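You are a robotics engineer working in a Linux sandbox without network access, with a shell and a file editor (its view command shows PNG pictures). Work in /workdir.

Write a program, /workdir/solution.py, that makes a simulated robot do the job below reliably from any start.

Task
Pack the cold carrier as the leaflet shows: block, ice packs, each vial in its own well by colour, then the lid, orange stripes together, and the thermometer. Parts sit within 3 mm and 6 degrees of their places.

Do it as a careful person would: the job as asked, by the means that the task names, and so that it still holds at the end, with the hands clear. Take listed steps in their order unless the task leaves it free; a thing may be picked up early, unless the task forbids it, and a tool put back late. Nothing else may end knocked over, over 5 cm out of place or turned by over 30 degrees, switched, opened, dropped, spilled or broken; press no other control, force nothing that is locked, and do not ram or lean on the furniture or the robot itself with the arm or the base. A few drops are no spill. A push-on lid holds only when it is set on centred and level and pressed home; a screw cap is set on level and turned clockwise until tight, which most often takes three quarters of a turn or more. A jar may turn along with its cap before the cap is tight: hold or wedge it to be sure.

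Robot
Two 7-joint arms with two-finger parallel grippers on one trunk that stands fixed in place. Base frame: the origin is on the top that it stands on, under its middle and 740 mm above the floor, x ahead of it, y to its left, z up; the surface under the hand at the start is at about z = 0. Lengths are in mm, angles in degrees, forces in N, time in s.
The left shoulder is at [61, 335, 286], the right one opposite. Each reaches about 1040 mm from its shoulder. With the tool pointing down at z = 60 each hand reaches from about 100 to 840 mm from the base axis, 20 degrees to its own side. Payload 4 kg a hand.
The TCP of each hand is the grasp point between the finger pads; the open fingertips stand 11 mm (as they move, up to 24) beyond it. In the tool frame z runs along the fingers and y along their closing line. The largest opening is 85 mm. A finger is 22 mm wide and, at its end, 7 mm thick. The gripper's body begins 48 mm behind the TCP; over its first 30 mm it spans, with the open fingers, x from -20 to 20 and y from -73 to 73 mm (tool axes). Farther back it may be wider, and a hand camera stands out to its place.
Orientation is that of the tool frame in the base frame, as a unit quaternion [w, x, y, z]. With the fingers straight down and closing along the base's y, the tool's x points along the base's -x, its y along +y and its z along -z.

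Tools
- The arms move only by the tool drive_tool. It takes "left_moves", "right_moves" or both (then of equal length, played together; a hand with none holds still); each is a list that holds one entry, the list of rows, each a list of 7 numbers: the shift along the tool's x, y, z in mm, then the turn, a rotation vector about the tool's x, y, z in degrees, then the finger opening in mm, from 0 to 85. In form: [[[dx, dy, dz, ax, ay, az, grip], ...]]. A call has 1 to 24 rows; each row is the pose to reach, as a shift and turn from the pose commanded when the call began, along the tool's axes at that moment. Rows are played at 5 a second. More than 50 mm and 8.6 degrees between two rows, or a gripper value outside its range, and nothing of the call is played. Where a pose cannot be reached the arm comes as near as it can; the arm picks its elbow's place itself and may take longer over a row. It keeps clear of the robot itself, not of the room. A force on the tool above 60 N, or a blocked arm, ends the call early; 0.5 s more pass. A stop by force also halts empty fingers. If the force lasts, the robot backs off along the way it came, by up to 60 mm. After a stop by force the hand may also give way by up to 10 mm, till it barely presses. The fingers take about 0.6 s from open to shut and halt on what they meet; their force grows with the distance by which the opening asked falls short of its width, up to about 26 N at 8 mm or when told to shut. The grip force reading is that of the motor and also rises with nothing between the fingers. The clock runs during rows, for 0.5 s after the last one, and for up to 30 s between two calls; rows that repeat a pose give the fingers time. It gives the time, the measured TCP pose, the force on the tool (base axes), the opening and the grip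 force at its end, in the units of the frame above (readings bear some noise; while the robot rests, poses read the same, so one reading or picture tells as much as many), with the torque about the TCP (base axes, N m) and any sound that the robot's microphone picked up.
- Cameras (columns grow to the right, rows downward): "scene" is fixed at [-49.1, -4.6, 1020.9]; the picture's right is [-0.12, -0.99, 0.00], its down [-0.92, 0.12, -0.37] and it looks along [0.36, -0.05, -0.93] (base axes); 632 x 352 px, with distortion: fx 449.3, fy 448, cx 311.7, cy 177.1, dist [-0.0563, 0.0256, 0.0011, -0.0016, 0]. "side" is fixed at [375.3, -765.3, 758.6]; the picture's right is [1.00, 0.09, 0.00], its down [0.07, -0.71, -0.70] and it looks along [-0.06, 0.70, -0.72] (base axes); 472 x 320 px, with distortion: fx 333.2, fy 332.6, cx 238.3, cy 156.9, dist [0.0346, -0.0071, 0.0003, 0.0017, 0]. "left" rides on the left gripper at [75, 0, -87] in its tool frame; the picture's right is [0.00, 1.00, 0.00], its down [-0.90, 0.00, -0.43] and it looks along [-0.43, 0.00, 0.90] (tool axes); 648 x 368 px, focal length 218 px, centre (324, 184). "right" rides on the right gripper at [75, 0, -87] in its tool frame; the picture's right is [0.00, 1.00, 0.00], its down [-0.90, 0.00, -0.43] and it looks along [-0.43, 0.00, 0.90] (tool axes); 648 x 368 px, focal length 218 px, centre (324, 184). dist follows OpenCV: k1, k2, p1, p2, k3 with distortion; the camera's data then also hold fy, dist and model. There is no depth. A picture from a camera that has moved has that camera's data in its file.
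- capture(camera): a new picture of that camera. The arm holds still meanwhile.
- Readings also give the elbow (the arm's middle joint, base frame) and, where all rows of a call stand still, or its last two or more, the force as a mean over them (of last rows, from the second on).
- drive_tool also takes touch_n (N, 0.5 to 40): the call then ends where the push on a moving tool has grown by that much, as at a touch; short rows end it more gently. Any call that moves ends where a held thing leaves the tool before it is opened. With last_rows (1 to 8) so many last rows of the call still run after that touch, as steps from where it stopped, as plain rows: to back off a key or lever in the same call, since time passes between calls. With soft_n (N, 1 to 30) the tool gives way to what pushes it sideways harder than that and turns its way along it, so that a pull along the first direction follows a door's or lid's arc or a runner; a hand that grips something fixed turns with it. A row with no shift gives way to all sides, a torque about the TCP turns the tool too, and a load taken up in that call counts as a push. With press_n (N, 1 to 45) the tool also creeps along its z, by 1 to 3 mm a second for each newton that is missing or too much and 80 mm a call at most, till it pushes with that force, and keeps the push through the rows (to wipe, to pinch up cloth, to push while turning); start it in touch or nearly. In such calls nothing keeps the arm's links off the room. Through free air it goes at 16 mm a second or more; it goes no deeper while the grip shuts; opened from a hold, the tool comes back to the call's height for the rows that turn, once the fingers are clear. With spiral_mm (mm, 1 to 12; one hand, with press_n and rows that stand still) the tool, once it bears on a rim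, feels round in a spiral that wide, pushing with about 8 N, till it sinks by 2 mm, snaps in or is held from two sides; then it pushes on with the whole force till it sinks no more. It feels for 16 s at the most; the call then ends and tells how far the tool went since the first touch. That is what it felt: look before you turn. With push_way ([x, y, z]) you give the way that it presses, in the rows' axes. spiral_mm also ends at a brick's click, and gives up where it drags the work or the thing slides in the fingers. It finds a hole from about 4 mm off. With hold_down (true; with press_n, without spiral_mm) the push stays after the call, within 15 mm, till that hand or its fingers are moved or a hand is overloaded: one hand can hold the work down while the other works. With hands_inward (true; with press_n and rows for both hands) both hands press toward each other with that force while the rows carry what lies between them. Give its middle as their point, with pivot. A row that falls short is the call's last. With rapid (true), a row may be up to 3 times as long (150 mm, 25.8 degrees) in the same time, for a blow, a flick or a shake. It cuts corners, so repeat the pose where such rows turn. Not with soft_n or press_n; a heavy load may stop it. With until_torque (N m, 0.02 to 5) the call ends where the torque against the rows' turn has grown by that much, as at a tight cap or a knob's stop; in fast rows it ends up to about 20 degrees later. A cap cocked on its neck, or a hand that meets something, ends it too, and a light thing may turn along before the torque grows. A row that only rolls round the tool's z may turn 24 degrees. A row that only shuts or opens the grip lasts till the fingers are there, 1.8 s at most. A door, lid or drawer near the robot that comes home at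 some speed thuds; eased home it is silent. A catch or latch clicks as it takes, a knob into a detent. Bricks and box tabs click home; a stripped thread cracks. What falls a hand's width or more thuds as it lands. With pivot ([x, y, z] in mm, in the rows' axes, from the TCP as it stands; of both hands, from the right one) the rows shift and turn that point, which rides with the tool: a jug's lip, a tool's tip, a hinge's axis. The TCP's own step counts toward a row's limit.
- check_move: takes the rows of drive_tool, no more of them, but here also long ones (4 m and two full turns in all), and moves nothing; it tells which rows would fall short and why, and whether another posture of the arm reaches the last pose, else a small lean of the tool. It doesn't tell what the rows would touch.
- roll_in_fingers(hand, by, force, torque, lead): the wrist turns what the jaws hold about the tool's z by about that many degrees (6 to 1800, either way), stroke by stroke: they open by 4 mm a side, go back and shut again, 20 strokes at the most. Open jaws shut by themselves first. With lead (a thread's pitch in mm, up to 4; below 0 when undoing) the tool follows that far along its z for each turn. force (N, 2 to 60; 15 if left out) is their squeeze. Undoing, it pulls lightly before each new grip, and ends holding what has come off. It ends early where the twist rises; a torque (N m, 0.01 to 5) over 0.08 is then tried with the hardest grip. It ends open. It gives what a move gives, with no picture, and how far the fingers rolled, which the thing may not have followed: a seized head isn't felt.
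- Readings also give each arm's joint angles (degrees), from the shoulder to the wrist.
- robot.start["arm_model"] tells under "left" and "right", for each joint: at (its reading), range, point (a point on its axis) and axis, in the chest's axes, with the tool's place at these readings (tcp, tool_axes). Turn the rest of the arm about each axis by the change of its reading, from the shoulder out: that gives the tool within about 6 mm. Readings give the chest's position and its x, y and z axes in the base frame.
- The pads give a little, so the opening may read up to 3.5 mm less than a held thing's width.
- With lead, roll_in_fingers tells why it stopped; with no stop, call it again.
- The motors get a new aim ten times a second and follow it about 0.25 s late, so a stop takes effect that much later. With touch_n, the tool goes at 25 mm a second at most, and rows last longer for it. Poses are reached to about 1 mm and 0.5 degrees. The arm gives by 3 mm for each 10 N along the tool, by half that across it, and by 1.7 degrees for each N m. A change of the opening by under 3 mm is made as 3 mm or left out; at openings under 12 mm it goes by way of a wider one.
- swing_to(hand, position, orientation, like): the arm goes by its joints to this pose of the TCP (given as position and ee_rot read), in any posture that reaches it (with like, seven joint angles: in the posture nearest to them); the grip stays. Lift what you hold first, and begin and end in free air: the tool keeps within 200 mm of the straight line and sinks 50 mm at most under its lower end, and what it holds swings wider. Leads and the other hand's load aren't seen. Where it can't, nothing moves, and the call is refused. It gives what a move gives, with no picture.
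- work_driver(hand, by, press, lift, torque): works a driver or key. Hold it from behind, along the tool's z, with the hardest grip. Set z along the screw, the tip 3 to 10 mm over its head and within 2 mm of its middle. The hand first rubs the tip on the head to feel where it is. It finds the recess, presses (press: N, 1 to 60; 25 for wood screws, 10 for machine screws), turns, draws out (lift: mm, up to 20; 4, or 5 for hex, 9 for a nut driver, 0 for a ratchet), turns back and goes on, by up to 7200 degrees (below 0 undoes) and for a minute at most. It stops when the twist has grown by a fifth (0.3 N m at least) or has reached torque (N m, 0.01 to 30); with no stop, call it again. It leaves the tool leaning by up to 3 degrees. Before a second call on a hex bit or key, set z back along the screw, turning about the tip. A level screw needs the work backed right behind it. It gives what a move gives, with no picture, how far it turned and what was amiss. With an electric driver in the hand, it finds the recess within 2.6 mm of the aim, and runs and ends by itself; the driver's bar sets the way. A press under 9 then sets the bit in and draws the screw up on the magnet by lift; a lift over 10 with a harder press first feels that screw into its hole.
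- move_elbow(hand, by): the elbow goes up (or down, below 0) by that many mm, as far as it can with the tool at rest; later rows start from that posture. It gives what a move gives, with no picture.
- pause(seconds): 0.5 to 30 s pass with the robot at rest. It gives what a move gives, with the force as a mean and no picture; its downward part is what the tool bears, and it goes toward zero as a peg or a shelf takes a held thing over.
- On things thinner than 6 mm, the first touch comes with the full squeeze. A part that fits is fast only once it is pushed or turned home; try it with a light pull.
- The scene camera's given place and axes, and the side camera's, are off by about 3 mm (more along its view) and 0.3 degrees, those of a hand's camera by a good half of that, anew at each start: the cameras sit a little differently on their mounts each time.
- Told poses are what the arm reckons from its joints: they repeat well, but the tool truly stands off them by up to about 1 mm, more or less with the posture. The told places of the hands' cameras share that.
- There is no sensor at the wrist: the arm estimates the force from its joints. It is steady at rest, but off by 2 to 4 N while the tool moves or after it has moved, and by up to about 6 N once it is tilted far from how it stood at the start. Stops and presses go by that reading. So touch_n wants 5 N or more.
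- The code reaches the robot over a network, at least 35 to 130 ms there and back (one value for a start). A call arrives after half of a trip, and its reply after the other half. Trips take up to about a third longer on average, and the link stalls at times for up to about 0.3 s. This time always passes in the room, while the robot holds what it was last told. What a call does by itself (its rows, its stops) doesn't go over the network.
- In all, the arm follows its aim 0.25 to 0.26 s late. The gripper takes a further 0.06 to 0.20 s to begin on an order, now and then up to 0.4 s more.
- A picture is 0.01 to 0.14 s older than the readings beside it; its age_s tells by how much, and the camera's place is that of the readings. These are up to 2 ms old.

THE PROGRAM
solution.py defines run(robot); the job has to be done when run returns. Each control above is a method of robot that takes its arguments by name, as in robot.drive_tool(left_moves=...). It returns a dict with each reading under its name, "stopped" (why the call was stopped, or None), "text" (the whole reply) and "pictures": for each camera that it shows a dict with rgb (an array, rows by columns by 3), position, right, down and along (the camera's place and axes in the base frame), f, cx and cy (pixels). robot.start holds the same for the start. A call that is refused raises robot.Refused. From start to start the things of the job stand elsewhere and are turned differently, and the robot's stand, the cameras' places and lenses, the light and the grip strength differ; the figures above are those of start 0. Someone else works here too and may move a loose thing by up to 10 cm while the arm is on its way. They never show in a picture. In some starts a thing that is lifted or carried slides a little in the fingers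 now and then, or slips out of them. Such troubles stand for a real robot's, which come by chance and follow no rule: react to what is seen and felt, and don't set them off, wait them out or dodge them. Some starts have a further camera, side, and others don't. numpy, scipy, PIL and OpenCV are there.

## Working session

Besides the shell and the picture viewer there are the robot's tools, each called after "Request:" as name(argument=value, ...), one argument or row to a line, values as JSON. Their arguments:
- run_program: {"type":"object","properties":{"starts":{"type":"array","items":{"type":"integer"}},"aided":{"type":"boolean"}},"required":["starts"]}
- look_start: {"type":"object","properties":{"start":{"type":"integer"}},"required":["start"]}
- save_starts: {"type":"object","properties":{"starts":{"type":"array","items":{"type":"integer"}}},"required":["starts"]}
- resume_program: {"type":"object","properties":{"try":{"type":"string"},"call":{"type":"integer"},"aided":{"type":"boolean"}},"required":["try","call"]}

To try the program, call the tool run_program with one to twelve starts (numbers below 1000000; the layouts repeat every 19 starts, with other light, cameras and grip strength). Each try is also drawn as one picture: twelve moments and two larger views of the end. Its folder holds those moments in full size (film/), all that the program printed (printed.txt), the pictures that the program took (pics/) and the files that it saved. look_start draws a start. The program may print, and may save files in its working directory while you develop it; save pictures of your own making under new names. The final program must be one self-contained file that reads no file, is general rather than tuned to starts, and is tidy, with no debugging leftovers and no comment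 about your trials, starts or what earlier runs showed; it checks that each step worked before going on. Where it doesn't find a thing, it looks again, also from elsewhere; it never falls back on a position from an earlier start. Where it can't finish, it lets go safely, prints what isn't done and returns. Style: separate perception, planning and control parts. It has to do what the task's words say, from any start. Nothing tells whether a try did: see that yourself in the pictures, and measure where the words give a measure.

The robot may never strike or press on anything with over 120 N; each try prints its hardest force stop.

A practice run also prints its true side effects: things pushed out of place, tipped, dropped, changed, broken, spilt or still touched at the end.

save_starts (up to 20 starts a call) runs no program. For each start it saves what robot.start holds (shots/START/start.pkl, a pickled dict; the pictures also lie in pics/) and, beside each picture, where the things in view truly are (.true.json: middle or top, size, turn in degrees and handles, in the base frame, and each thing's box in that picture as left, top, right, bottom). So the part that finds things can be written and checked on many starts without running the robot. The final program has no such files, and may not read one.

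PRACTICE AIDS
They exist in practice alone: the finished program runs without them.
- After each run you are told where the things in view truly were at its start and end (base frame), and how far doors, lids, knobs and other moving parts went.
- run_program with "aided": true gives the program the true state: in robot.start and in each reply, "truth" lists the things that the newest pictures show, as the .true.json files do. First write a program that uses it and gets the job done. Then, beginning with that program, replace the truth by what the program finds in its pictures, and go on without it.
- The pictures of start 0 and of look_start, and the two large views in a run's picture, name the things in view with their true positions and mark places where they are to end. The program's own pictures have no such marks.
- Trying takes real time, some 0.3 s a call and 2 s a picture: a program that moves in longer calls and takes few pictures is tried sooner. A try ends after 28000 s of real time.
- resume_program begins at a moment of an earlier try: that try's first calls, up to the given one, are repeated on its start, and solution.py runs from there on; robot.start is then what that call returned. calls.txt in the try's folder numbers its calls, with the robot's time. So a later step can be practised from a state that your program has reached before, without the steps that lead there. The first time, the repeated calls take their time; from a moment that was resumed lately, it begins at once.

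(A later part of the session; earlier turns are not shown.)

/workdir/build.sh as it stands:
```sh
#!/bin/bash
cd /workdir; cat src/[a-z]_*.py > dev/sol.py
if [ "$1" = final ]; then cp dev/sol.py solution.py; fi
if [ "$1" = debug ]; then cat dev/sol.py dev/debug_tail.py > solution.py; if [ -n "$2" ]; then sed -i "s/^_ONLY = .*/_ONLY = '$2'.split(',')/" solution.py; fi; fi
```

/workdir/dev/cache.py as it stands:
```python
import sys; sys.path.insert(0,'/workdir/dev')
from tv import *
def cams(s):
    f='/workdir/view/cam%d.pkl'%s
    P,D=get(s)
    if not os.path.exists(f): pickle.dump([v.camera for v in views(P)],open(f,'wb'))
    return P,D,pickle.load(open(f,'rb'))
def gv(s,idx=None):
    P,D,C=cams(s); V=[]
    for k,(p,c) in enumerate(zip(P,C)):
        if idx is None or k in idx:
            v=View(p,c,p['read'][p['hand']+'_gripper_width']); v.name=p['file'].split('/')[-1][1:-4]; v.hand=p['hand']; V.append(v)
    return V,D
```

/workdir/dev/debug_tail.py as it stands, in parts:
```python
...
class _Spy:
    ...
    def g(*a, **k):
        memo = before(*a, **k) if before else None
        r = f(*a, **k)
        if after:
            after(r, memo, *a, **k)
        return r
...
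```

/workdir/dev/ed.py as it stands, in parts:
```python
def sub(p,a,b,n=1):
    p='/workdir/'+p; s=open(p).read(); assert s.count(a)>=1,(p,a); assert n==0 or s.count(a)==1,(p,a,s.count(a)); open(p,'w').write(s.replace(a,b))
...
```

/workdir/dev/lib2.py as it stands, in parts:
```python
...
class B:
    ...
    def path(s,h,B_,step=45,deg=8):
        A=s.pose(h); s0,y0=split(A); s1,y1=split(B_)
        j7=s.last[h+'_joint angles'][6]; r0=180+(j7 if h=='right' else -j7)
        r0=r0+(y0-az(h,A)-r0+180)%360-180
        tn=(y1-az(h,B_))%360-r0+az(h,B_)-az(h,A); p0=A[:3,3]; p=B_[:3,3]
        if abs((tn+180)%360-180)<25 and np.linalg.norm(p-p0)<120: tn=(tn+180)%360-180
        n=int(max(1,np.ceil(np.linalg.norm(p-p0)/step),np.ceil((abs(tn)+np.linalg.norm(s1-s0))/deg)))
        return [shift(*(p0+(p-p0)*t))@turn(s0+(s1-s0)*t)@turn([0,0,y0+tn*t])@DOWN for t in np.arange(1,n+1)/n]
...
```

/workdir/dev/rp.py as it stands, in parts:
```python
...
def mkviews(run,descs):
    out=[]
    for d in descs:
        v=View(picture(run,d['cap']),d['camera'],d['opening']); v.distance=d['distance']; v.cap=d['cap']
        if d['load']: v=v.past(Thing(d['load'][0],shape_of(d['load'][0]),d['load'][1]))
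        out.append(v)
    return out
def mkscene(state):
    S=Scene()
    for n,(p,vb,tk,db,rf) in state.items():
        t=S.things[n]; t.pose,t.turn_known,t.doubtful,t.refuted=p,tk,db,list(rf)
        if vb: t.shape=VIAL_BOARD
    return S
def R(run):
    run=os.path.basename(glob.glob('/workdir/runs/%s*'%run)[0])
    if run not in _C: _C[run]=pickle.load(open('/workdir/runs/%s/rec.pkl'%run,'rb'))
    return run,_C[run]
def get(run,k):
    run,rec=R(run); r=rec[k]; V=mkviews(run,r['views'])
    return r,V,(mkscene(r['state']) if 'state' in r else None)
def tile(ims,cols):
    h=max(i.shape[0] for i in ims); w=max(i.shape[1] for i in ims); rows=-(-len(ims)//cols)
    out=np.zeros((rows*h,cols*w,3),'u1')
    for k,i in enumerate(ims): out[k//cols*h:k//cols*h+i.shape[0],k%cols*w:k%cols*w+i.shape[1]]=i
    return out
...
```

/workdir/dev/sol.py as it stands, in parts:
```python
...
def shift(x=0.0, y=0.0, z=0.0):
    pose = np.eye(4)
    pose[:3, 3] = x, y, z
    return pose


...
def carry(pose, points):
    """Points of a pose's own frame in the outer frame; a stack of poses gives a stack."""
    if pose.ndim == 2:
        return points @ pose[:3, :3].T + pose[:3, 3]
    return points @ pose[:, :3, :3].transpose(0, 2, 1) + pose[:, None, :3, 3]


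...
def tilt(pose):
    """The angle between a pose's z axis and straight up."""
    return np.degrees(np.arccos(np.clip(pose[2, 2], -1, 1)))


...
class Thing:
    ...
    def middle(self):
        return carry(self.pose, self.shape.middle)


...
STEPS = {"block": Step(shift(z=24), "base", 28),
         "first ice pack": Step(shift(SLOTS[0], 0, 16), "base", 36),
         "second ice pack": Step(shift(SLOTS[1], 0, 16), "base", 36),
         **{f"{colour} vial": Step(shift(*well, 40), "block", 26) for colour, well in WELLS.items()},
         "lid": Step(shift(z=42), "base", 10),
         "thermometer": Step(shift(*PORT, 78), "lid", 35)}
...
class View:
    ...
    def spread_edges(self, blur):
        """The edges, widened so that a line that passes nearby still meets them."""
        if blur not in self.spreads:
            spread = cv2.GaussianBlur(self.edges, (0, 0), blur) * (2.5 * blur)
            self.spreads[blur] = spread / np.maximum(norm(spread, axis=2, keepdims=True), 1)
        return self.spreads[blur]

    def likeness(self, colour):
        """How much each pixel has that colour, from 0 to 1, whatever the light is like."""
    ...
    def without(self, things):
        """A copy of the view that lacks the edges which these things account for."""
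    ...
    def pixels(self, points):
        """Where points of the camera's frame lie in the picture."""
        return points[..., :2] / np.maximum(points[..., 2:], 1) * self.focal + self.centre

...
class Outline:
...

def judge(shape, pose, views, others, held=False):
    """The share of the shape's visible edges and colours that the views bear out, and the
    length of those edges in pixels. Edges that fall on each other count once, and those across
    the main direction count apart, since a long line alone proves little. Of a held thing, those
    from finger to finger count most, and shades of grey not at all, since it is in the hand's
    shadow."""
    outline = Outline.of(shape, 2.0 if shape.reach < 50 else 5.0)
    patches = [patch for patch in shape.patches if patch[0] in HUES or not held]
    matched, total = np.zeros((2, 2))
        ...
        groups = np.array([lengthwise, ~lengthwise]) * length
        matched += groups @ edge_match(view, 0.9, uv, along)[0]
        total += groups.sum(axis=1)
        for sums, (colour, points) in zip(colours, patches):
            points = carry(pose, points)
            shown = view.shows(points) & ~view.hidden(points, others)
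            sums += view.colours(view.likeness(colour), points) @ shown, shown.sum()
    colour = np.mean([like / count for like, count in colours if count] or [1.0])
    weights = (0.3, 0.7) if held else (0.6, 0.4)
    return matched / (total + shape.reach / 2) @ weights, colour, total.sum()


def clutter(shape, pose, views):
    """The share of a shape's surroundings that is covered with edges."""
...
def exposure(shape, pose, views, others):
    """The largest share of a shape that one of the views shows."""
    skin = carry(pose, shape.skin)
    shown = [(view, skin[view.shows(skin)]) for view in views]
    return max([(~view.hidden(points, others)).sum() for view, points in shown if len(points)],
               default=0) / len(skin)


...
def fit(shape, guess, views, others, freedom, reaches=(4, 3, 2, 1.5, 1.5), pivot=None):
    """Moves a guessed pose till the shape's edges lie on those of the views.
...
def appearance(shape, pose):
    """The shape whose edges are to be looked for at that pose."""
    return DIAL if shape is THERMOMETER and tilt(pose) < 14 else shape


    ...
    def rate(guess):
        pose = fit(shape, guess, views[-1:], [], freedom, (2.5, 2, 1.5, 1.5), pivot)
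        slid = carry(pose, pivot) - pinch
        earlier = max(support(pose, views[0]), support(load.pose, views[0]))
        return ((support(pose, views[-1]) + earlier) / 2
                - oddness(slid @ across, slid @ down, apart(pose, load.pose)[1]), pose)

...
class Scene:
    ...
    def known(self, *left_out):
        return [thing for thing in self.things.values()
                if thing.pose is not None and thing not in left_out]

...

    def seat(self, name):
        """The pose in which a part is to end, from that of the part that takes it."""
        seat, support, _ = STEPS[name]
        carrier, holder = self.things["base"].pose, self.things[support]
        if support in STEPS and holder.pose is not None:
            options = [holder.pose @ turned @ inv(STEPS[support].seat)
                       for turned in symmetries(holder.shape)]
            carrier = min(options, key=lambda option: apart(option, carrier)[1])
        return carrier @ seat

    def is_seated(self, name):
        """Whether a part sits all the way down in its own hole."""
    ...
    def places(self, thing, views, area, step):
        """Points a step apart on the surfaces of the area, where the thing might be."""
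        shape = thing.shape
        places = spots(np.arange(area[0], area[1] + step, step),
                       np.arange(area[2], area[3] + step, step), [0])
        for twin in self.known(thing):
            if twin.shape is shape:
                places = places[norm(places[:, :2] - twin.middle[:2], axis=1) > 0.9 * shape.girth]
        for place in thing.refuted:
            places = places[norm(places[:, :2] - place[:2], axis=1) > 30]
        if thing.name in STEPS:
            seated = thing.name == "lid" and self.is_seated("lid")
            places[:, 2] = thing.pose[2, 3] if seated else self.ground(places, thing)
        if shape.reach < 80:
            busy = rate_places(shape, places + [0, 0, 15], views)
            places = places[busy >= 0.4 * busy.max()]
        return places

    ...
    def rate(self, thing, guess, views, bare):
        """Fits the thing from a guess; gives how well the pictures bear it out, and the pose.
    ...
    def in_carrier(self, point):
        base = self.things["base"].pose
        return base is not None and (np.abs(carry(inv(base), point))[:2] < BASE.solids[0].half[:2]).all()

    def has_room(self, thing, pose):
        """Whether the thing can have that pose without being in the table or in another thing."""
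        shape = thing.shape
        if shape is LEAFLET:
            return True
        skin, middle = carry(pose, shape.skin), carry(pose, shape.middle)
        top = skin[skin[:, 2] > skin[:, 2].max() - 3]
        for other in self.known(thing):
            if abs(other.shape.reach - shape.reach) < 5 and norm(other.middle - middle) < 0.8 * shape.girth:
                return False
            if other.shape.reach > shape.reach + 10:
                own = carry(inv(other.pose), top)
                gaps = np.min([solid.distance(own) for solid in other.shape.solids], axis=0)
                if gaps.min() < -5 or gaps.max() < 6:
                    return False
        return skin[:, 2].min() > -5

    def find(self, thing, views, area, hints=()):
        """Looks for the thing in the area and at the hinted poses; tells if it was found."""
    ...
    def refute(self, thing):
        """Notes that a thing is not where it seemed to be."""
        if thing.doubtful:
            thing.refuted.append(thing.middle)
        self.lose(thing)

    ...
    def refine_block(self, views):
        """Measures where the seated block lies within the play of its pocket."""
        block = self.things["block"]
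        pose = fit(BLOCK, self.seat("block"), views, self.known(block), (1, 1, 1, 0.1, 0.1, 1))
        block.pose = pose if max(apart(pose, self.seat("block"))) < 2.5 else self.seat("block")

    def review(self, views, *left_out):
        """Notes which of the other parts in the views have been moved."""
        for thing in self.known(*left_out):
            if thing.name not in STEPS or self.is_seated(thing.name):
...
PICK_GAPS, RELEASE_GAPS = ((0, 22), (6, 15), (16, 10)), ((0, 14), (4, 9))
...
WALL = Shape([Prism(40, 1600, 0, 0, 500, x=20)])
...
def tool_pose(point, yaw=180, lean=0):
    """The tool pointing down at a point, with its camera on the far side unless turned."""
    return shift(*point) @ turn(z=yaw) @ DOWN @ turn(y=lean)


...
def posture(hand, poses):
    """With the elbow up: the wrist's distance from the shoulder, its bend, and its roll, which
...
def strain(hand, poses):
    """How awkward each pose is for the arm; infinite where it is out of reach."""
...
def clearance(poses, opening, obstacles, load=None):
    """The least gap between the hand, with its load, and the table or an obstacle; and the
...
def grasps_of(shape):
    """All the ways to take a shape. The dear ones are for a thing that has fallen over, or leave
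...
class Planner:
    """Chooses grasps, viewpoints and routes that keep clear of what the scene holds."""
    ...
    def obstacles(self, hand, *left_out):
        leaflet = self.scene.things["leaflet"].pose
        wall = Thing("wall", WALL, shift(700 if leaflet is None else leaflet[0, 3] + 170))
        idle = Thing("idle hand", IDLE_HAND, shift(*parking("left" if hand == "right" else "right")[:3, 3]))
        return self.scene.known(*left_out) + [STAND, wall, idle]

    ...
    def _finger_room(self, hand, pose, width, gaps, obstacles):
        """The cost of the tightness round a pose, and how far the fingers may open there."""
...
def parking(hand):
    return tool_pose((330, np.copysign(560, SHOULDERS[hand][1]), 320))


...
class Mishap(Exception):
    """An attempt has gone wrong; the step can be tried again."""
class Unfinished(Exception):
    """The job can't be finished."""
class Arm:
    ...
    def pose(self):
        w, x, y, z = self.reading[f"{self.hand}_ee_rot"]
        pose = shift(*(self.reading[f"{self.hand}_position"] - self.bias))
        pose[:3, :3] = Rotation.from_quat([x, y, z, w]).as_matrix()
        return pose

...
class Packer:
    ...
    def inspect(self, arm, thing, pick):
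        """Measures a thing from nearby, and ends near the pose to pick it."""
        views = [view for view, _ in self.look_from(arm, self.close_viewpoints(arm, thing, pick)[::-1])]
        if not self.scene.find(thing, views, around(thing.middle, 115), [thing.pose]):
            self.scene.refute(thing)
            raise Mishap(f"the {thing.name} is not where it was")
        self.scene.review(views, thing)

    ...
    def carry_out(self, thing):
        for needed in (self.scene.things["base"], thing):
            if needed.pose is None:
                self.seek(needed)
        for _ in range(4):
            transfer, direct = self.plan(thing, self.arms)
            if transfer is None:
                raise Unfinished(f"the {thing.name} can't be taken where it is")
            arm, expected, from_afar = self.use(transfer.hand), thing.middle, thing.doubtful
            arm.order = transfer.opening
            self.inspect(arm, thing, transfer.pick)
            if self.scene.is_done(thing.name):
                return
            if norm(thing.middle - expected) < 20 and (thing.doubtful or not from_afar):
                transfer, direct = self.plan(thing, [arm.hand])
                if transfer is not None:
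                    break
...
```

```bash
cd /workdir/dev && cat debug_tail.py; cat rp.py; cat lg.sh; ./lg.sh 024_start104 200 | tail -20; ls ../runs/024_start104
```

```text
# ---------------------------------------------------------------- debugging (not in the final file)
import pickle as _pk, time as _time, traceback as _tb
_G = dict(n=0, t=0.0, truth=[], rec=[], log=None, cap=None, cpu=0.0)
_ONLY = []
_CLS = {"base": "cold carrier base", "block": "cold block", "lid": "cold carrier lid", "thermometer": "dial thermometer"}


def _log(*a):
    print(*a, file=_G["log"], flush=True)


def _d(T):
    return '(%.1f,%.1f,%.1f l%.0f y%.0f)' % (*T[:3, 3], np.degrees(np.arccos(np.clip(-T[2, 2], -1, 1))), heading(-T[:, 0]))


def _vs_truth(name, shape, pose):
    m = carry(pose, shape.middle)
    s = '[%.1f,%.1f,%.1f t%.1f y%.1f]' % (*m, tilt(pose), heading(pose[:, 0]))
    cls = _CLS.get(name, "frozen vial" if "vial" in name else "ice pack" if "ice" in name else None)
    c = [t for t in _G["truth"] if t["name"] == cls and "centre" in t]
    if c:
        t = min(c, key=lambda t: norm(m - t["centre"]))
        e = m - t["centre"]
        s += ' err(%.1f,%.1f,%.1f) true t%s y%s' % (*e, t.get("tilt"), t.get("yaw"))
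    return s


class _Spy:
    def __init__(self, robot):
        self.robot, self.start, self.Refused = robot, robot.start, robot.Refused

    def __getattr__(self, name):
        f = getattr(self.robot, name)

        def call(**k):
            _G["n"] += 1
            try:
                r = f(**k)
            except self.Refused as e:
                _log('  #%d %s REFUSED %s' % (_G["n"], name, str(e)[:200]))
                raise
            if r.get("truth") is not None:
                _G["truth"] = r["truth"]
            if name == "capture":
                _G["cap"] = (_G["n"], k["camera"])
            elif name == "check_move":
                if "fall short" in r["text"]:
                    _log('  #%d check: %s' % (_G["n"], r["text"][:260].replace("\n", " ")))
            else:
                h = k.get("hand") or ("left" if "left_moves" in k else "right")
                rows = k.get(h + "_moves", [[[0] * 7]])[0]
                w, x, y, z = r[h + "_ee_rot"]
                T = shift(*r[h + "_position"]); T[:3, :3] = Rotation.from_quat([x, y, z, w]).as_matrix()
                opts = {a: b for a, b in k.items() if "moves" not in a and a != "push_way"}
                known = ("time_s", "stopped", "text", "pictures", "truth", "chest", "left joints", "right joints")
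                extra = {a: b for a, b in r.items() if not a.startswith(("left_", "right_") + known)}
                _G["t"] = r["time_s"]
                _log('  #%d %.0fs %s%s n%d %s g%.0f w%.1f F%s j%s %s%s%s' % (
                    _G["n"], r["time_s"], h[0], '' if name == 'drive_tool' else ' ' + name, len(rows), _d(T), rows[-1][6], r[h + "_gripper_width"],
                    np.round(r[h + "_ft_force"]).astype(int).tolist(), np.round(r[h + "_joint angles"]).astype(int).tolist(),
                    opts or '', ' STOP ' + str(r["stopped"]).replace('the force on the tool changed by as much as was asked','touch').split('; the commanded')[0].replace('stopped in ','')[:160] if r["stopped"] else '', ' ' + str(extra)[:300] if extra else ''))
            return r
        return call


def _wrap(cls, name, after=None, before=None):
    f = getattr(cls, name)

    def g(*a, **k):
        memo = before(*a, **k) if before else None
        r = f(*a, **k)
        if after:
            after(r, memo, *a, **k)
        return r
    setattr(cls, name, g)


def _desc(views):
    return [dict(cap=v.cap, camera=v.camera, opening=v.opening_, distance=v.distance, load=getattr(v, "load_", None)) for v in views]


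def _state(scene):
    return {n: (None if t.pose is None else t.pose.copy(), t.shape is VIAL_BOARD, t.turn_known, t.doubtful, list(t.refuted)) for n, t in scene.things.items()}


def _view_init(r, memo, self, picture, camera, opening):
    self.cap, self.opening_ = picture.get("cap"), opening


def _past(r, memo, self, load):
    r.load_ = (load.name, load.pose)


def _pic(r, memo, self):
    r[0]["cap"] = _G["cap"]


def _find_before(self, thing, views, area, hints=()):
    _G["rec"].append(dict(kind="find", n=_G["n"], name=thing.name, state=_state(self), views=_desc(views), area=area, hints=list(hints), truth=_G["truth"]))
    _G["rated"] = []
    return _time.process_time()


def _rate(r, memo, self, thing, guess, views, bare):
    _G.setdefault("rated", []).append(r)


def _find(r, memo, self, thing, views, area, hints=()):
    R = sorted(_G["rated"], key=lambda p: -p[0])
    best = R[0]
    other = max([s for s, p in R if norm(carry(p, thing.shape.middle) - carry(best[1], thing.shape.middle)) > 5] or [0])
    hint = _G["rated"][0][0] if hints else 0
    _log('find[%d] %s %s %.2f/%.2f hint %.2f %s %s%s %.1fs' % (
        len(_G["rec"]) - 1, thing.name, 'ok' if r else 'NOT FOUND', best[0], other, hint, _vs_truth(thing.name, thing.shape, thing.pose if r else best[1]),
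        'DOUBT ' if r and thing.doubtful else '', 'needle %.1f' % self.needle_error() if r and thing.turn_known else '', _time.process_time() - memo))


def _block(r, memo, self, views):
    _log('block', _vs_truth("block", BLOCK, self.things["block"].pose), 'vs seat %.2f %.2f' % apart(self.things["block"].pose, self.seat("block")))


_measure_load = measure_load


def measure_load(load, views, opening, down):
    _G["rec"].append(dict(kind="load", n=_G["n"], name=load.name, pose=load.pose, views=_desc(views), opening=opening, truth=_G["truth"], tool=_G["tool"]))
    t = _time.process_time()
    pose = _measure_load(load, views, opening, down)
    sc = measure_load.scores if hasattr(measure_load, "scores") else ((0,), (0,))
    if pose is None:
        _log('load[%d] NOT SEEN %.2f %.2f' % (len(_G["rec"]) - 1, sc[0][0], sc[1][0]))
    else:
        _log('load[%d] kept %.2f slid %.2f foot moved %s turn %s %s %.1fs' % (len(_G["rec"]) - 1, sc[0][0], sc[1][0], np.round(pose[:3, 3] - load.pose[:3, 3], 1),
             np.round(rotation_vector(pose @ inv(load.pose)), 1), _vs_truth(load.name, load.shape, _G["tool"] @ pose), _time.process_time() - t))
    return pose


def _look(r, memo, self):
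    _G["tool"] = r[1]


def _say(label):
    def before(self, *a, **k):
        _log('== %s %s' % (label, ' '.join(x.name if isinstance(x, Thing) else x.hand if isinstance(x, Arm) else
             'c%.0f pick%s place%s o%d/%d' % (x.cost, _d(x.pick), _d(x.place), x.opening, x.release) if isinstance(x, Transfer) else '' for x in a)))
    return before


def _lined(r, memo, self, *a):
    _log('   place', _d(r.place))


def _mishap_init(self, *a):
    Exception.__init__(self, *a)
    _log('!! MISHAP', *a)


_run = run


def run(robot):
    _G["log"] = open("log.txt", "w")
    _G["truth"] = robot.start.get("truth") or []
    _wrap(View, "__init__", _view_init); _wrap(View, "past", _past); _wrap(Arm, "take_picture", _pic); _wrap(Arm, "look", _look)
    _wrap(Scene, "find", _find, _find_before); _wrap(Scene, "rate", _rate); _wrap(Scene, "refine_block", _block)
    for n in ("carry_out", "pick", "insert", "set_down", "let_go", "verify", "recover", "seek", "inspect", "leave"):
        _wrap(Packer, n, None, _say(n))
    _wrap(Packer, "line_up", _lined)
    Mishap.__init__ = _mishap_init
    if _ONLY:
        _undone = Packer.undone
        Packer.undone = lambda self: [n for n in _undone(self) if n in _ONLY]
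    try:
        _run(_Spy(robot))
    except BaseException:
        _log(_tb.format_exc())
        print(_tb.format_exc()[-600:])
    finally:
        _pk.dump(_G["rec"], open("rec.pkl", "wb"))
        print("calls", _G["n"], "time", _G["t"], "cpu %.0f" % _time.process_time())
import sys; sys.path.insert(0,'/workdir/dev')
import pickle, json, glob, os, time
from sol import *
import sol
from tv import draw, crop
_C={}
def picture(run,cap):
    n,h=cap; d='/workdir/runs/%s/'%run
    if ('p',run) not in _C:
        caps=[int(l.split()[0]) for l in open(d+'calls.txt') if 'capture' in l]
        fs=sorted((f[:-4] for f in glob.glob(d+'pics/*.png') if not os.path.basename(f).startswith('000')),key=lambda f:int(os.path.basename(f).split('_')[0]))
        _C['p',run]=dict(zip(caps[-len(fs):],fs))
    f=_C['p',run][n]
    p=json.load(open(f+'.json')); p['rgb']=cv2.imread(f+'.png')[:,:,::-1].copy(); return p
def shape_of(name): return Scene().things[name].shape
def mkviews(run,descs):
    out=[]
    for d in descs:
        v=View(picture(run,d['cap']),d['camera'],d['opening']); v.distance=d['distance']; v.cap=d['cap']
        if d['load']: v=v.past(Thing(d['load'][0],shape_of(d['load'][0]),d['load'][1]))
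        out.append(v)
    return out
def mkscene(state):
    S=Scene()
    for n,(p,vb,tk,db,rf) in state.items():
        t=S.things[n]; t.pose,t.turn_known,t.doubtful,t.refuted=p,tk,db,list(rf)
        if vb: t.shape=VIAL_BOARD
    return S
def R(run):
    run=os.path.basename(glob.glob('/workdir/runs/%s*'%run)[0])
    if run not in _C: _C[run]=pickle.load(open('/workdir/runs/%s/rec.pkl'%run,'rb'))
    return run,_C[run]
def get(run,k):
    run,rec=R(run); r=rec[k]; V=mkviews(run,r['views'])
    return r,V,(mkscene(r['state']) if 'state' in r else None)
def tile(ims,cols):
    h=max(i.shape[0] for i in ims); w=max(i.shape[1] for i in ims); rows=-(-len(ims)//cols)
    out=np.zeros((rows*h,cols*w,3),'u1')
    for k,i in enumerate(ims): out[k//cols*h:k//cols*h+i.shape[0],k%cols*w:k%cols*w+i.shape[1]]=i
    return out
if __name__=='__main__':
    # rp.py run k k k : redo finds/loads and draw
    ims=[]
    for k in map(int,sys.argv[2:]):
        r,V,S=get(sys.argv[1],k)
        if r['kind']=='find':
            th=S.things[r['name']]; ok=S.find(th,V,r['area'],r['hints']); sc,p=max(S.rated,key=lambda q:q[0]); T=Thing(th.name,th.shape,p); O=S.known(th)
            print(k,r['name'],ok,round(sc,2),np.round(judge(th.shape,p,V,O),2),np.round(judge(th.shape,p,[v.without(O) for v in V],O),2))
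        else:
            T=Thing(r['name'],shape_of(r['name']),r['pose']); p=measure_load(T,V,r['opening'],-r['tool'][2,:3]); O=[]
            print(k,r['name'],[round(s[0],2) for s in measure_load.scores])
            if p is not None: T.pose=p
        for v in V[-4:]:
            if v.shows(T.middle).any() or r['kind']=='load': ims.append(crop(v,T,O,330))
    cv2.imwrite('/workdir/view/rp.png',tile(ims,4))
#!/bin/bash
# compact log: drop plain moves
f=$(ls -d /workdir/runs/$1* | head -1)/log.txt
grep -v '^  #[0-9]* [0-9]*s [lr] n[0-9]* ([^)]*) g[0-9]* w[0-9.]* F\[[^]]*\] j\[[^]]*\] *$' $f | grep -v "touch_n': 9} *$" | sed 's/ j\[[^]]*\]//' | cut -c1-${2:-200}
find[33] base ok 0.61/0.31 hint 0.61 [189.1,-47.3,26.1 t0.4 y45.5] err(0.1,0.7,0.1) true t0 y46.0  0.4s
find[34] green vial ok 0.55/0.00 hint 0.55 [155.6,-61.0,66.2 t0.0 y90.4] err(-0.4,0.0,1.2) true t0 y-4.0  0.1s
== carry_out red vial
== inspect left red vial 
find[35] red vial ok 0.66/0.38 hint 0.66 [197.1,-233.7,29.2 t0.0 y-0.0] err(0.1,-0.7,0.2) true t0 y-90.0  0.3s
== pick left red vial c24 pick(197.1,-233.7,60.8 l0 y90) place(179.1,-37.1,97.7 l0 y91) o35/27
== insert left red vial
load[36] kept 0.34 slid 0.34 foot moved [-0.2  0.2 -1.3] turn [-0.  -0.3 -0. ] [179.0,-37.6,118.7 t0.6 y0.7] err(0.0,-0.6,1.7) true t1 y-89.0 0.1s
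find[37] base ok 0.61/0.33 hint 0.61 [188.7,-48.0,25.4 t0.4 y45.8] err(-0.3,-0.0,-0.6) true t0 y46.0  0.6s
block [189.0,-47.4,45.4 t0.5 y45.8] err(0.0,-0.4,0.4) true t0 y46.0 vs seat 1.16 0.04
   place (179.5,-37.6,95.9 l0 y91)
  #192 267s l n6 (179.1,-36.7,134.4 l0 y91) g0 w13.3 F[-1, 0, 0] {'touch_n': 7}
  #193 268s l n4 (180.2,-37.1,126.2 l0 y91) g0 w13.3 F[0, 1, 1] {'touch_n': 7}
  #194 272s l n15 (179.2,-37.4,96.7 l0 y91) g0 w13.3 F[0, 0, 2] {'touch_n': 7} STOP row 13 (left hand): touch
== let_go left 
== verify left red vial
find[38] base ok 0.63/0.39 hint 0.63 [188.9,-48.1,26.0 t0.5 y45.7] err(-0.1,-0.1,-0.0) true t0 y46.0  0.5s
find[39] red vial ok 0.51/0.00 hint 0.51 [178.9,-38.7,66.4 t0.0 y1.1] err(-0.1,-0.7,1.4) true t0 y-89.0  0.1s
== carry_out white vial
== leave 
calls.txt
film
film.png
log.txt
pics
printed.txt
rec.pkl
solution.py
```

```bash
cd /workdir/dev && export OMP_NUM_THREADS=1 OPENBLAS_NUM_THREADS=1; ./lg.sh 024_start104 200 | grep -n "white\|find\[[0-9]\]\|find\[1[0-5]\]"; cat > t1.py <<'E'
from rp import *
run,rec=R('024_start104')
r=rec[39]; S=mkscene(r['state'])
P=Planner(S); th=S.things['white vial']
print(th.pose.round(2), th.doubtful)
for t in S.known():
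    print(t.name, t.middle.round(0))
tools={'left':tool_pose((179,-38,200)),'right':parking('right')}
G=grasps_of(th.shape)
for hand in tools:
    picks=th.pose@np.array([g.pose for g in G])
    st=strain(hand,picks)
    print(hand,np.isfinite(st).sum(), np.sort(st)[:5])
    ob=[th]+P.obstacles(hand,th)
    for i in np.argsort(st)[:12]:
        print(i, round(st[i]), np.round(posture(hand,picks[i])), P._finger_room(hand,picks[i],G[i].width,PICK_GAPS,ob), [ (o.name,round(clearance([picks[i]],35,[o])[0])) for o in ob if clearance([picks[i]],35,[o])[0]<8])
E
python t1.py
```

```text
3:find[0] base ok 0.55/0.26 hint 0.00 [189.7,-48.2,27.5 t0.2 y45.7] err(0.7,-0.2,1.5) true t0 y46.0  2.0s
4:find[1] leaflet ok 0.60/0.22 hint 0.00 [565.9,-49.8,110.6 t59.9 y-90.0]  1.0s
5:find[2] lid ok 0.62/0.09 hint 0.00 [367.6,236.8,64.3 t0.1 y0.5] err(0.6,-0.2,1.3) true t0 y0.0  2.0s
6:find[3] first board ok 0.62/0.55 hint 0.00 [286.9,207.0,7.7 t0.2 y-89.9]  42.6s
7:find[4] second board ok 0.55/0.23 hint 0.00 [287.0,-307.4,7.7 t0.2 y89.9]  3.3s
8:find[5] block ok 0.61/0.32 hint 0.00 [376.1,-214.4,37.5 t0.0 y11.5] err(0.1,0.6,0.5) true t0 y12.0  4.7s
9:find[6] first ice pack ok 0.51/0.47 hint 0.00 [208.1,156.5,40.0 t0.8 y88.7] err(1.1,-1.5,3.0) true t0 y-90.0  3.8s
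10:find[7] second ice pack ok 0.48/0.03 hint 0.00 [207.7,256.9,40.0 t0.6 y90.9] err(0.7,-1.1,3.0) true t0 y-90.0  3.2s
11:find[8] green vial ok 0.45/0.27 hint 0.00 [262.0,-382.7,29.2 t0.0 y7.1] err(0.0,0.3,0.2) true t0 y-90.0  1.3s
12:find[9] red vial ok 0.42/0.30 hint 0.00 [198.7,-233.3,29.2 t0.0 y-0.0] err(1.7,-0.3,0.2) true t0 y-90.0  1.6s
13:find[10] yellow vial ok 0.41/0.01 hint 0.00 [225.4,-473.8,25.8 t0.0 y-1.2] err(0.4,0.2,0.8) true t0 y-148.0  1.0s
14:find[11] black vial ok 0.43/0.09 hint 0.00 [262.8,-233.0,29.2 t0.0 y17.5] err(0.8,-0.0,0.2) true t0 y-90.0  6.6s
15:find[12] blue vial ok 0.40/0.33 hint 0.00 [262.0,-307.6,29.2 t0.0 y15.5] err(0.0,0.4,0.2) true t0 y-90.0 DOUBT  17.6s
16:find[13] thermometer ok 0.43/0.22 hint 0.00 [484.1,-306.6,24.2 t180.0 y-8.2] err(1.1,0.4,0.2) true t180 y48.0  4.0s
17:find[14] white vial ok 0.48/0.48 hint 0.00 [652.1,-430.9,14.9 t90.0 y-91.0] err(390.1,-47.9,-14.1) true t0 y-90.0  9.2s
20:find[15] block ok 0.79/0.48 hint 0.79 [376.0,-214.9,37.9 t0.0 y11.5] err(-0.0,0.1,0.9) true t0 y12.0  0.7s
97:== carry_out white vial
[[-0.0000e+00 -1.0000e+00 -2.0000e-02  6.5255e+02]
 [-0.0000e+00  2.0000e-02 -1.0000e+00 -4.0516e+02]
 [ 1.0000e+00 -0.0000e+00 -0.0000e+00  1.4930e+01]
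 [ 0.0000e+00  0.0000e+00  0.0000e+00  1.0000e+00]] False
base [189. -48.  26.]
leaflet [566. -50. 111.]
lid [368. 237.  64.]
first board [287. 207.   8.]
second board [ 287. -307.   19.]
block [189. -47.  46.]
first ice pack [141. -97.  49.]
second ice pack [237.   1.  49.]
green vial [156. -62.  66.]
red vial [179. -38.  67.]
yellow vial [ 225. -474.   26.]
black vial [ 263. -233.   29.]
blue vial [ 262. -308.   29.]
thermometer [ 484. -307.   24.]
white vial [ 652. -431.   15.]
left 9 [131.09628572 131.4133146  132.11726533 132.27290438 146.29845779]
227 131 [706.  20. 267.] (inf, 13) [('white vial', -6), ('base', -6), ('leaflet', -74), ('lid', -6), ('first board', -6), ('second board', -6), ('block', -6), ('first ice pack', -6), ('second ice pack', -6), ('green vial', -6), ('red vial', -6), ('yellow vial', -6), ('black vial', -6), ('blue vial', -6), ('thermometer', -6), ('stand', -6), ('wall', -51), ('idle hand', -6)]
226 131 [706.  20.  87.] (inf, 13) [('white vial', -6), ('base', -6), ('leaflet', -74), ('lid', -6), ('first board', -6), ('second board', -6), ('block', -6), ('first ice pack', -6), ('second ice pack', -6), ('green vial', -6), ('red vial', -6), ('yellow vial', -6), ('black vial', -6), ('blue vial', -6), ('thermometer', -6), ('stand', -6), ('wall', -45), ('idle hand', -6)]
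246 132 [710.  21.  92.] (inf, 13) [('white vial', -1), ('base', -1), ('leaflet', -65), ('lid', -1), ('first board', -1), ('second board', -1), ('block', -1), ('first ice pack', -1), ('second ice pack', -1), ('green vial', -1), ('red vial', -1), ('yellow vial', -1), ('black vial', -1), ('blue vial', -1), ('thermometer', -1), ('stand', -1), ('wall', -42), ('idle hand', -1)]
247 132 [710.  21. 272.] (inf, 13) [('white vial', -1), ('base', -1), ('leaflet', -65), ('lid', -1), ('first board', -1), ('second board', -1), ('block', -1), ('first ice pack', -1), ('second ice pack', -1), ('green vial', -1), ('red vial', -1), ('yellow vial', -1), ('black vial', -1), ('blue vial', -1), ('thermometer', -1), ('stand', -1), ('wall', -54), ('idle hand', -1)]
323 146 [678.   8. 166.] (inf, 13) [('white vial', -10), ('base', -10), ('leaflet', -67), ('lid', -10), ('first board', -10), ('second board', -10), ('block', -10), ('first ice pack', -10), ('second ice pack', -10), ('green vial', -10), ('red vial', -10), ('yellow vial', -10), ('black vial', -10), ('blue vial', -10), ('thermometer', -10), ('stand', -10), ('wall', -55), ('idle hand', -10)]
343 151 [681.   6. 170.] (inf, 13) [('white vial', -6), ('base', -6), ('leaflet', -62), ('lid', -6), ('first board', -6), ('second board', -6), ('block', -6), ('first ice pack', -6), ('second ice pack', -6), ('green vial', -6), ('red vial', -6), ('yellow vial', -6), ('black vial', -6), ('blue vial', -6), ('thermometer', -6), ('stand', -6), ('wall', -51), ('idle hand', -6)]
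351 161 [691.   4. 191.] (inf, 13) [('white vial', -6), ('base', -6), ('leaflet', -53), ('lid', -6), ('first board', -6), ('second board', -6), ('block', -6), ('first ice pack', -6), ('second ice pack', -6), ('green vial', -6), ('red vial', -6), ('yellow vial', -6), ('black vial', -6), ('blue vial', -6), ('thermometer', -6), ('stand', -6), ('wall', -51), ('idle hand', -6)]
359 171 [701.   4. 234.] (inf, 13) [('white vial', -6), ('base', -6), ('leaflet', -40), ('lid', -6), ('first board', -6), ('second board', -6), ('block', -6), ('first ice pack', -6), ('second ice pack', -6), ('green vial', -6), ('red vial', -6), ('yellow vial', -6), ('black vial', -6), ('blue vial', -6), ('thermometer', -6), ('stand', -6), ('wall', -51), ('idle hand', -6)]
358 175 [701.   4.  54.] (inf, 13) [('white vial', -6), ('base', -6), ('leaflet', -40), ('lid', -6), ('first board', -6), ('second board', -6), ('block', -6), ('first ice pack', -6), ('second ice pack', -6), ('green vial', -6), ('red vial', -6), ('yellow vial', -6), ('black vial', -6), ('blue vial', -6), ('thermometer', -6), ('stand', -6), ('wall', -27), ('idle hand', -6)]Traceback (most recent call last):
  File "/workdir/dev/t1.py", line 16, in <module>
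    print(i, round(st[i]), np.round(posture(hand,picks[i])), P._finger_room(hand,picks[i],G[i].width,PICK_GAPS,ob), [ (o.name,round(clearance([picks[i]],35,[o])[0])) for o in ob if clearance([picks[i]],35,[o])[0]<8])
             ~~~~~^^^^^^^
OverflowError: cannot convert float infinity to integer
```

```bash
cd /workdir/dev && export OMP_NUM_THREADS=1 OPENBLAS_NUM_THREADS=1; cat > t1.py <<'E'
from rp import *
r,V,S=get('024_start104',14)
th=S.things['white vial']; ok=S.find(th,V,r['area'],r['hints'])
Rr=sorted(S.rated,key=lambda q:-q[0])
for s,p in Rr[:12]: print(round(s,2),carry(p,th.shape.middle).round(0),round(tilt(p)))
print([ (t['name'],t.get('centre'),t.get('tilt')) for t in r['truth'] if 'vial' in t['name']])
ims=[]
for i in (0,1,4,5):
    im=V[i].rgb.astype('u1').copy()
    for pt,c in ((th.middle,(255,0,0)),(np.array([139,-347,25.]),(0,255,0))):
        uv=V[i].pixels(carry(inv(V[i].camera),pt)); cv2.circle(im,tuple(int(a) for a in uv),22,c,1)
    ims.append(im[:,:,::-1])
cv2.imwrite('/workdir/view/rp.png',tile(ims,2))
E
python t1.py
```

```text
0.48 [ 652. -429.   15.] 90
0.48 [ 654. -432.    6.] 90
0.47 [ 652. -448.   13.] 90
0.46 [ 654. -447.    6.] 90
0.46 [ 652. -443.   15.] 90
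0.45 [ 652. -454.   14.] 90
0.45 [ 654. -472.    6.] 90
0.44 [ 654. -477.    6.] 90
0.44 [ 654. -468.    6.] 90
0.44 [ 654. -501.    6.] 90
0.43 [ 651. -498.   19.] 90
0.43 [ 651. -488.   20.] 90
[('frozen vial', [262.0, -233.0, 29.0], 0), ('frozen vial', [262.0, -308.0, 29.0], 0), ('frozen vial', [262.0, -383.0, 29.0], 0), ('frozen vial', [197.0, -233.0, 29.0], 0), ('frozen vial', [139.0, -347.0, 25.0], 0), ('frozen vial', [225.0, -474.0, 25.0], 0), ('vial board', [287.0, -308.0, 19.0], 0)]
```

View /workdir/view/rp.png

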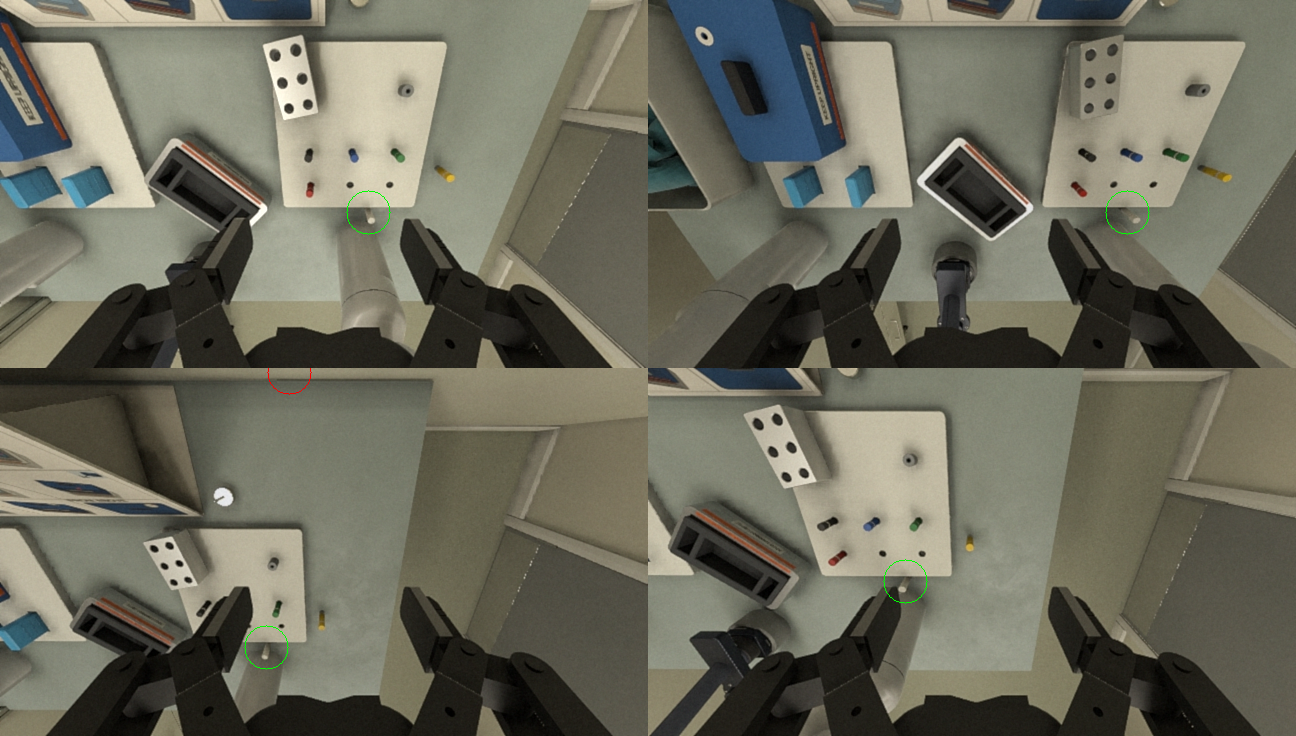

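```bash
cd /workdir/dev && export OMP_NUM_THREADS=1 OPENBLAS_NUM_THREADS=1; cat ed.py mem.py; cat fa.py; cat s3.py; cat > t1.py <<'E'
from rp import *
r,V,S=get('024_start104',14)
th=S.things['white vial']; O=S.known(th); bare=[v.without(O) for v in V]
p=shift(139,-347,0)
s,q=S.rate(th,p,V,bare); print(s,q[:3,3], judge(th.shape,q,bare,O), clutter(th.shape,q,bare), exposure(th.shape,q,V,O))
ok=S.find(th,V,r['area'],r['hints'])
print([(round(s,2),carry(p,th.shape.middle).round(0).tolist()) for s,p in S.rated[:14]])
E
python t1.py
```

```text
def sub(p,a,b,n=1):
    p='/workdir/'+p; s=open(p).read(); assert s.count(a)>=1,(p,a); assert n==0 or s.count(a)==1,(p,a,s.count(a)); open(p,'w').write(s.replace(a,b))
def between(p,a,b,new):
    p='/workdir/'+p; s=open(p).read(); i=s.index(a); j=s.index(b,i+1) if b else len(s); open(p,'w').write(s[:i]+new+s[j:])
A,B,C,D,E,F,G=['src/'+n+'.py' for n in('a_geometry','b_things','c_perception','d_scene','e_planning','f_control','g_job')]
from rp import *
import resource,tracemalloc
run,rec=R(sys.argv[1]); rec=rec
r,V,S=get(run,0); print('views',resource.getrusage(0).ru_maxrss>>10)
tracemalloc.start()
for k in range(15):
    r=rec[k]; S=mkscene(r['state']); th=S.things[r['name']]; tracemalloc.reset_peak(); t=time.time(); S.find(th,V,r['area']); print(r['name'],[x>>20 for x in tracemalloc.get_traced_memory()],resource.getrusage(0).ru_maxrss>>10,'%.1fs'%(time.time()-t),end='; ')
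"""Best true and best false score of close area finds of small things; false = with the true thing masked."""
from rp import *
import collections
CLS={"dial thermometer":24,"frozen vial":25,"ice pack":33}
st=collections.defaultdict(list); only=os.environ.get('ONLY','vial,ice,therm').split(',')
for pat in sys.argv[1:]:
  for d in sorted(glob.glob('/workdir/runs/%s*'%pat)):
    if not os.path.exists(d+'/rec.pkl'): continue
    run,rec=R(os.path.basename(d))
    for k,r in enumerate(rec):
        if r['kind']!='find' or len(r['views'])>5 or not r['area'] or not any(o in r['name'] for o in only): continue
        n=r['name']; r,V,S=get(run,k); th=S.things[n]
        ok=S.find(th,V,r['area'],r['hints']); sc,p=max(S.rated,key=lambda q:q[0]); m=carry(p,th.shape.middle)
        # as if it were elsewhere: mask it and search again
        T=Thing(n,th.shape,p); W=[v.past(T) for v in V]; th.refuted=[m]
        try:
            S.find(th,W,r['area']); f,q=max(S.rated,key=lambda q:q[0])
        except Exception as e: print(run,k,'EXC',repr(e)); continue
        key=n.split()[-1] if 'white' not in n else 'white'
        st[key].append((sc,f))
        if f>0.28 or sc<0.45: print(run[:3],run[9:],k,n,'%.2f false %.2f'%(sc,f),carry(q,th.shape.middle).round(),'t%.0f'%tilt(q),flush=True)
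for c,e in st.items(): e=np.array(e); print(c,len(e),'true pct',np.percentile(e[:,0],[0,10,50]).round(2),'false',np.percentile(e[:,1],[50,90,100]).round(2))
import sys; sys.path.insert(0,'/workdir/dev')
from cache import *
def tkey(name,D,m):
    if 'board' in name: ks=['vb','ib']
    elif 'ice' in name: ks=['ice0','ice1']
    else: ks=[{'leaflet':'leaf','thermometer':'th'}.get(name,name.split()[0])]
    return min(ks,key=lambda q:norm(m[:2]-D[q]['centre'][:2]))
def err(th,pose,D):
    m=carry(pose,th.shape.middle)
    if th.shape is LEAFLET: m=carry(pose,np.array([0,0,0.]))+[97,0,0]
    k=tkey(th.name,D,m); return norm((m-D[k]['centre'])[:2 if th.shape.reach>150 else 3]),k
if __name__=='__main__':
  idx=eval(sys.argv[1])
  for s in map(int,sys.argv[2:]):
    V,D=gv(s,idx); S=Scene(); out=[]; t0=time.time()
    for th in S.missing():
        t=time.time(); ok=S.find(th,V,TABLE)
        R=[(sc,err(th,p,D)[0]) for sc,p in S.rated]; tr=max([sc for sc,e in R if e<6] or [0]); fa=max([sc for sc,e in R if e>=12] or [0])
        if ok and th.shape is BOARD: S._tell_boards_apart(V)
        e,k=err(th,th.pose,D) if ok else (99,'')
        a=wrap(heading(th.pose[:,0])-D[k]['yaw']) if ok else 0
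        bad=e>4 or (ok and k!='leaf' and abs(tilt(th.pose)-D[k]['tilt'])>8) or (k in('base','lid') and abs(a)>5)
        bz=''
        out.append(bz+'%s%s %.0f/%.0f%s(%.0fs)'%('**' if bad else '',k or th.name,tr*100,fa*100,' e%.0f t%.0f'%(e,tilt(th.pose)) if bad and ok else '',time.time()-t))
    vb=[t for t in S.known() if t.shape is VIAL_BOARD]
    print(s,'%.0fs'%(time.time()-t0),'VB',vb and (err(vb[0],vb[0].pose,D)[1],round(wrap(heading(vb[0].pose[:,0])-D['vb']['yaw']))),' '.join(out),flush=True)
    pickle.dump({n:(t.pose,t.shape is VIAL_BOARD) for n,t in S.things.items()},open('/workdir/view/scene%d.pkl'%s,'wb'))
0.3261757273800937 [ 1.38903404e+02 -3.46322328e+02 -9.32879923e-03] (np.float64(0.310893395868254), np.float64(1.0), np.float64(411.7786018848419)) 0.04735883424408015 0.953125
[(np.float64(0.05), [407.0, -195.0, 60.0]), (np.float64(0.33), [139.0, -346.0, 26.0]), (np.float64(0.08), [361.0, -386.0, 29.0]), (np.float64(0.09), [57.0, 379.0, 26.0]), (np.float64(0.1), [57.0, 367.0, 35.0]), (np.float64(0.14), [365.0, -382.0, 41.0]), (np.float64(0.13), [197.0, -382.0, 41.0]), (np.float64(0.07), [412.0, -223.0, 84.0]), (np.float64(0.1), [376.0, -388.0, 32.0]), (np.float64(0.1), [64.0, -382.0, 26.0]), (np.float64(0.0), [57.0, 366.0, 19.0]), (np.float64(0.12), [198.0, -307.0, 41.0]), (np.float64(0.01), [461.0, 584.0, 26.0]), (np.float64(0.08), [348.0, -377.0, 29.0])]
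```

```bash
cd /workdir/dev && export OMP_NUM_THREADS=1 OPENBLAS_NUM_THREADS=1; cat > t1.py <<'E'
from rp import *
import inspect
src=inspect.getsource(sol.judge).replace("return matched / (total + shape.reach / 2) @ weights, colour, total.sum()","return matched / (total + shape.reach / 2)").replace("def judge","def judge2")
exec(src,sol.__dict__)
out=[]
for d in sorted(glob.glob('/workdir/runs/019*')+glob.glob('/workdir/runs/024*')+glob.glob('/workdir/runs/018*')):
    if not os.path.exists(d+'/rec.pkl'): continue
    run,rec=R(os.path.basename(d)); VS=None
    for k,r in enumerate(rec[:-1]):
        if r['kind']!='find' or not ('vial' in r['name'] or 'therm' in r['name'] or 'ice' in r['name']): continue
        nx=next((q for q in rec[k+1:] if q['kind']=='find'),None)
        if nx is None or nx['state'][r['name']][0] is None: continue
        p=nx['state'][r['name']][0]
        if k<15:
            if VS is None: VS=mkviews(run,r['views'])
            V=VS
        else:
            if rec[k+1]['kind']=='load': 
                p=None
            if p is None: continue
            V=mkviews(run,r['views'])
        S=mkscene(r['state']); th=S.things[r['name']]; O=S.known(th)
        LA=sol.judge2(appearance(th.shape,p),p,V,O)
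        ex=sorted([exposure(th.shape,p,[v],O) for v in V])[::-1]+[0]
        out.append((run,k,r['name'],*LA,tilt(p),ex[0],ex[1]))
pickle.dump(out,open('/tmp/la.pkl','wb'))
for key in ('vial','therm','ice'):
  for sv in (0,1):
    a=np.array([o[3:] for o in out if key in o[2] and (o[1]<15)==sv])
    print(key,sv,len(a),'L',np.percentile(a[:,0],[0,5,50]).round(2),'A',np.percentile(a[:,1],[0,5,50]).round(2),'ex2',np.percentile(a[:,4],[0,5,50]).round(2))
for o in out:
    if o[4]<0.15 or o[7]<0.3: print(o[0],o[1],o[2],np.round(o[3:],2))
E
time python t1.py
```

```text
vial 0 97 L [0.37 0.39 0.54] A [0.24 0.35 0.5 ] ex2 [0.   0.48 0.5 ]
vial 1 102 L [0.3  0.5  0.66] A [-0.07  0.23  0.43] ex2 [0.77 0.81 0.81]
therm 0 15 L [-0.04 -0.03  0.4 ] A [-0.   -0.    0.48] ex2 [0.   0.   0.69]
therm 1 17 L [0.41 0.41 0.64] A [0.34 0.34 0.55] ex2 [0.54 0.54 0.56]
ice 0 48 L [0.43 0.55 0.7 ] A [0.31 0.39 0.55] ex2 [0.44 0.44 0.44]
ice 1 34 L [0.53 0.61 0.72] A [0.43 0.46 0.58] ex2 [0.78 0.78 0.78]
018_start88 16 green vial [0.56 0.31 0.01 1.   0.  ]
018_start88 78 thermometer [-0.02  0.06  2.2   0.69  0.69]
018_start92 71 thermometer [ 0.    0.   89.98  1.    0.94]
018_start94 64 thermometer [ 0.    0.   89.86  0.    0.  ]
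018_start94 73 thermometer [-4.0e-02  5.7e-01  9.0e+01  5.4e-01  0.0e+00]
024_start104 14 white vial [ 6.3e-01 -7.0e-02  9.0e+01  7.7e-01  7.7e-01]
024_start105 64 thermometer [ 0.   -0.   89.85  1.    1.  ]
real	0m44.086s
user	0m44.059s
sys	0m1.079s
```

```bash
cd /workdir/dev && export OMP_NUM_THREADS=1 OPENBLAS_NUM_THREADS=1; cat > e1.py <<'E'
from ed import *
sub(C,'''    weights = (0.3, 0.7) if held else (0.6, 0.4)
    return matched / (total + shape.reach / 2) @ weights, colour, total.sum()''','''    main, cross = matched / (total + shape.reach / 2)
    edges = 0.3 * main + 0.7 * cross if held else 0.6 * min(main, cross + 0.35) + 0.4 * cross
    return edges, colour, total.sum()''')
sub(D,'''    def seat(self, name):''','''    def wall(self):
        """How far ahead the wall behind the leaflet stands."""
        leaflet = self.things["leaflet"].pose
        return 700 if leaflet is None else leaflet[0, 3] + 170

    def seat(self, name):''')
sub(D,'''        for twin in self.known(thing):''','''        places = places[places[:, 0] < self.wall() - 20]
        for twin in self.known(thing):''')
sub(E,'''        leaflet = self.scene.things["leaflet"].pose
        wall = Thing("wall", WALL, shift(700 if leaflet is None else leaflet[0, 3] + 170))
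''','''        wall = Thing("wall", WALL, shift(self.scene.wall()))
''')
sub(D,'''        block = self.things["block"]
        pose = fit(''','''        block = self.things["block"]
        vials = [name for name, step in STEPS.items() if step.support == "block" and self.is_seated(name)]
        pose = fit(''')
sub(D,'''else self.seat("block")

''','''else self.seat("block")
        for name in vials:
            self.things[name].pose = self.seat(name)

''')
sub(D,'''        return skin[:, 2].min() > -5
''','''        inside = shape.reach < 50 and self.in_carrier(middle)
        return skin[:, 2].min() > (self.seat(thing.name)[2, 3] if inside else 0) - 5
''')
sub(G,'''                raise Unfinished(f"the {thing.name} can't be taken where it is")
''','''                thing.doubtful |= self.attempts[thing] > 1
                self.scene.refute(thing)
                raise Mishap(f"the {thing.name} can't be taken where it seems to be")
''')
E
python e1.py; cd ..; ./build.sh; cd dev; python mem.py 024_start104; echo; python - <<'E'
import resource
print(resource.getrusage(0).ru_maxrss>>10)
from rp import *
print(resource.getrusage(0).ru_maxrss>>10)
r,V,S=get('024_start104',0); v=V[0]; v.likeness('red'); v.spread_edges(0.9)
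for k,a in list(vars(v).items())+list(v.maps.items())+list(v.spreads.items()):
    if isinstance(a,np.ndarray) and a.size>1000: print(k,a.dtype,a.nbytes>>10,end='; ')
E
```

```text
views 304
base [87, 212] 503 2.5s; leaflet [98, 235] 526 1.4s; lid [120, 246] 538 2.6s; first board [120, 264] 556 3.2s; second board [120, 251] 556 2.7s; block [131, 247] 556 4.0s; first ice pack [142, 257] 556 4.1s; second ice pack [142, 250] 556 3.9s; green vial [153, 220] 556 2.0s; red vial [164, 231] 556 2.1s; yellow vial [175, 235] 556 1.6s; black vial [186, 286] 578 10.6s; blue vial [197, 414] 723 24.8s; thermometer [197, 293] 723 6.7s; white vial [197, 413] 723 27.9s; 
10
176
rgb float32 2794; channels float32 2794; clear uint8 232; glare bool 232; edges float32 1863; chroma complex64 1863; light float64 1863; red float32 931; 0.9 float32 1863; 
```

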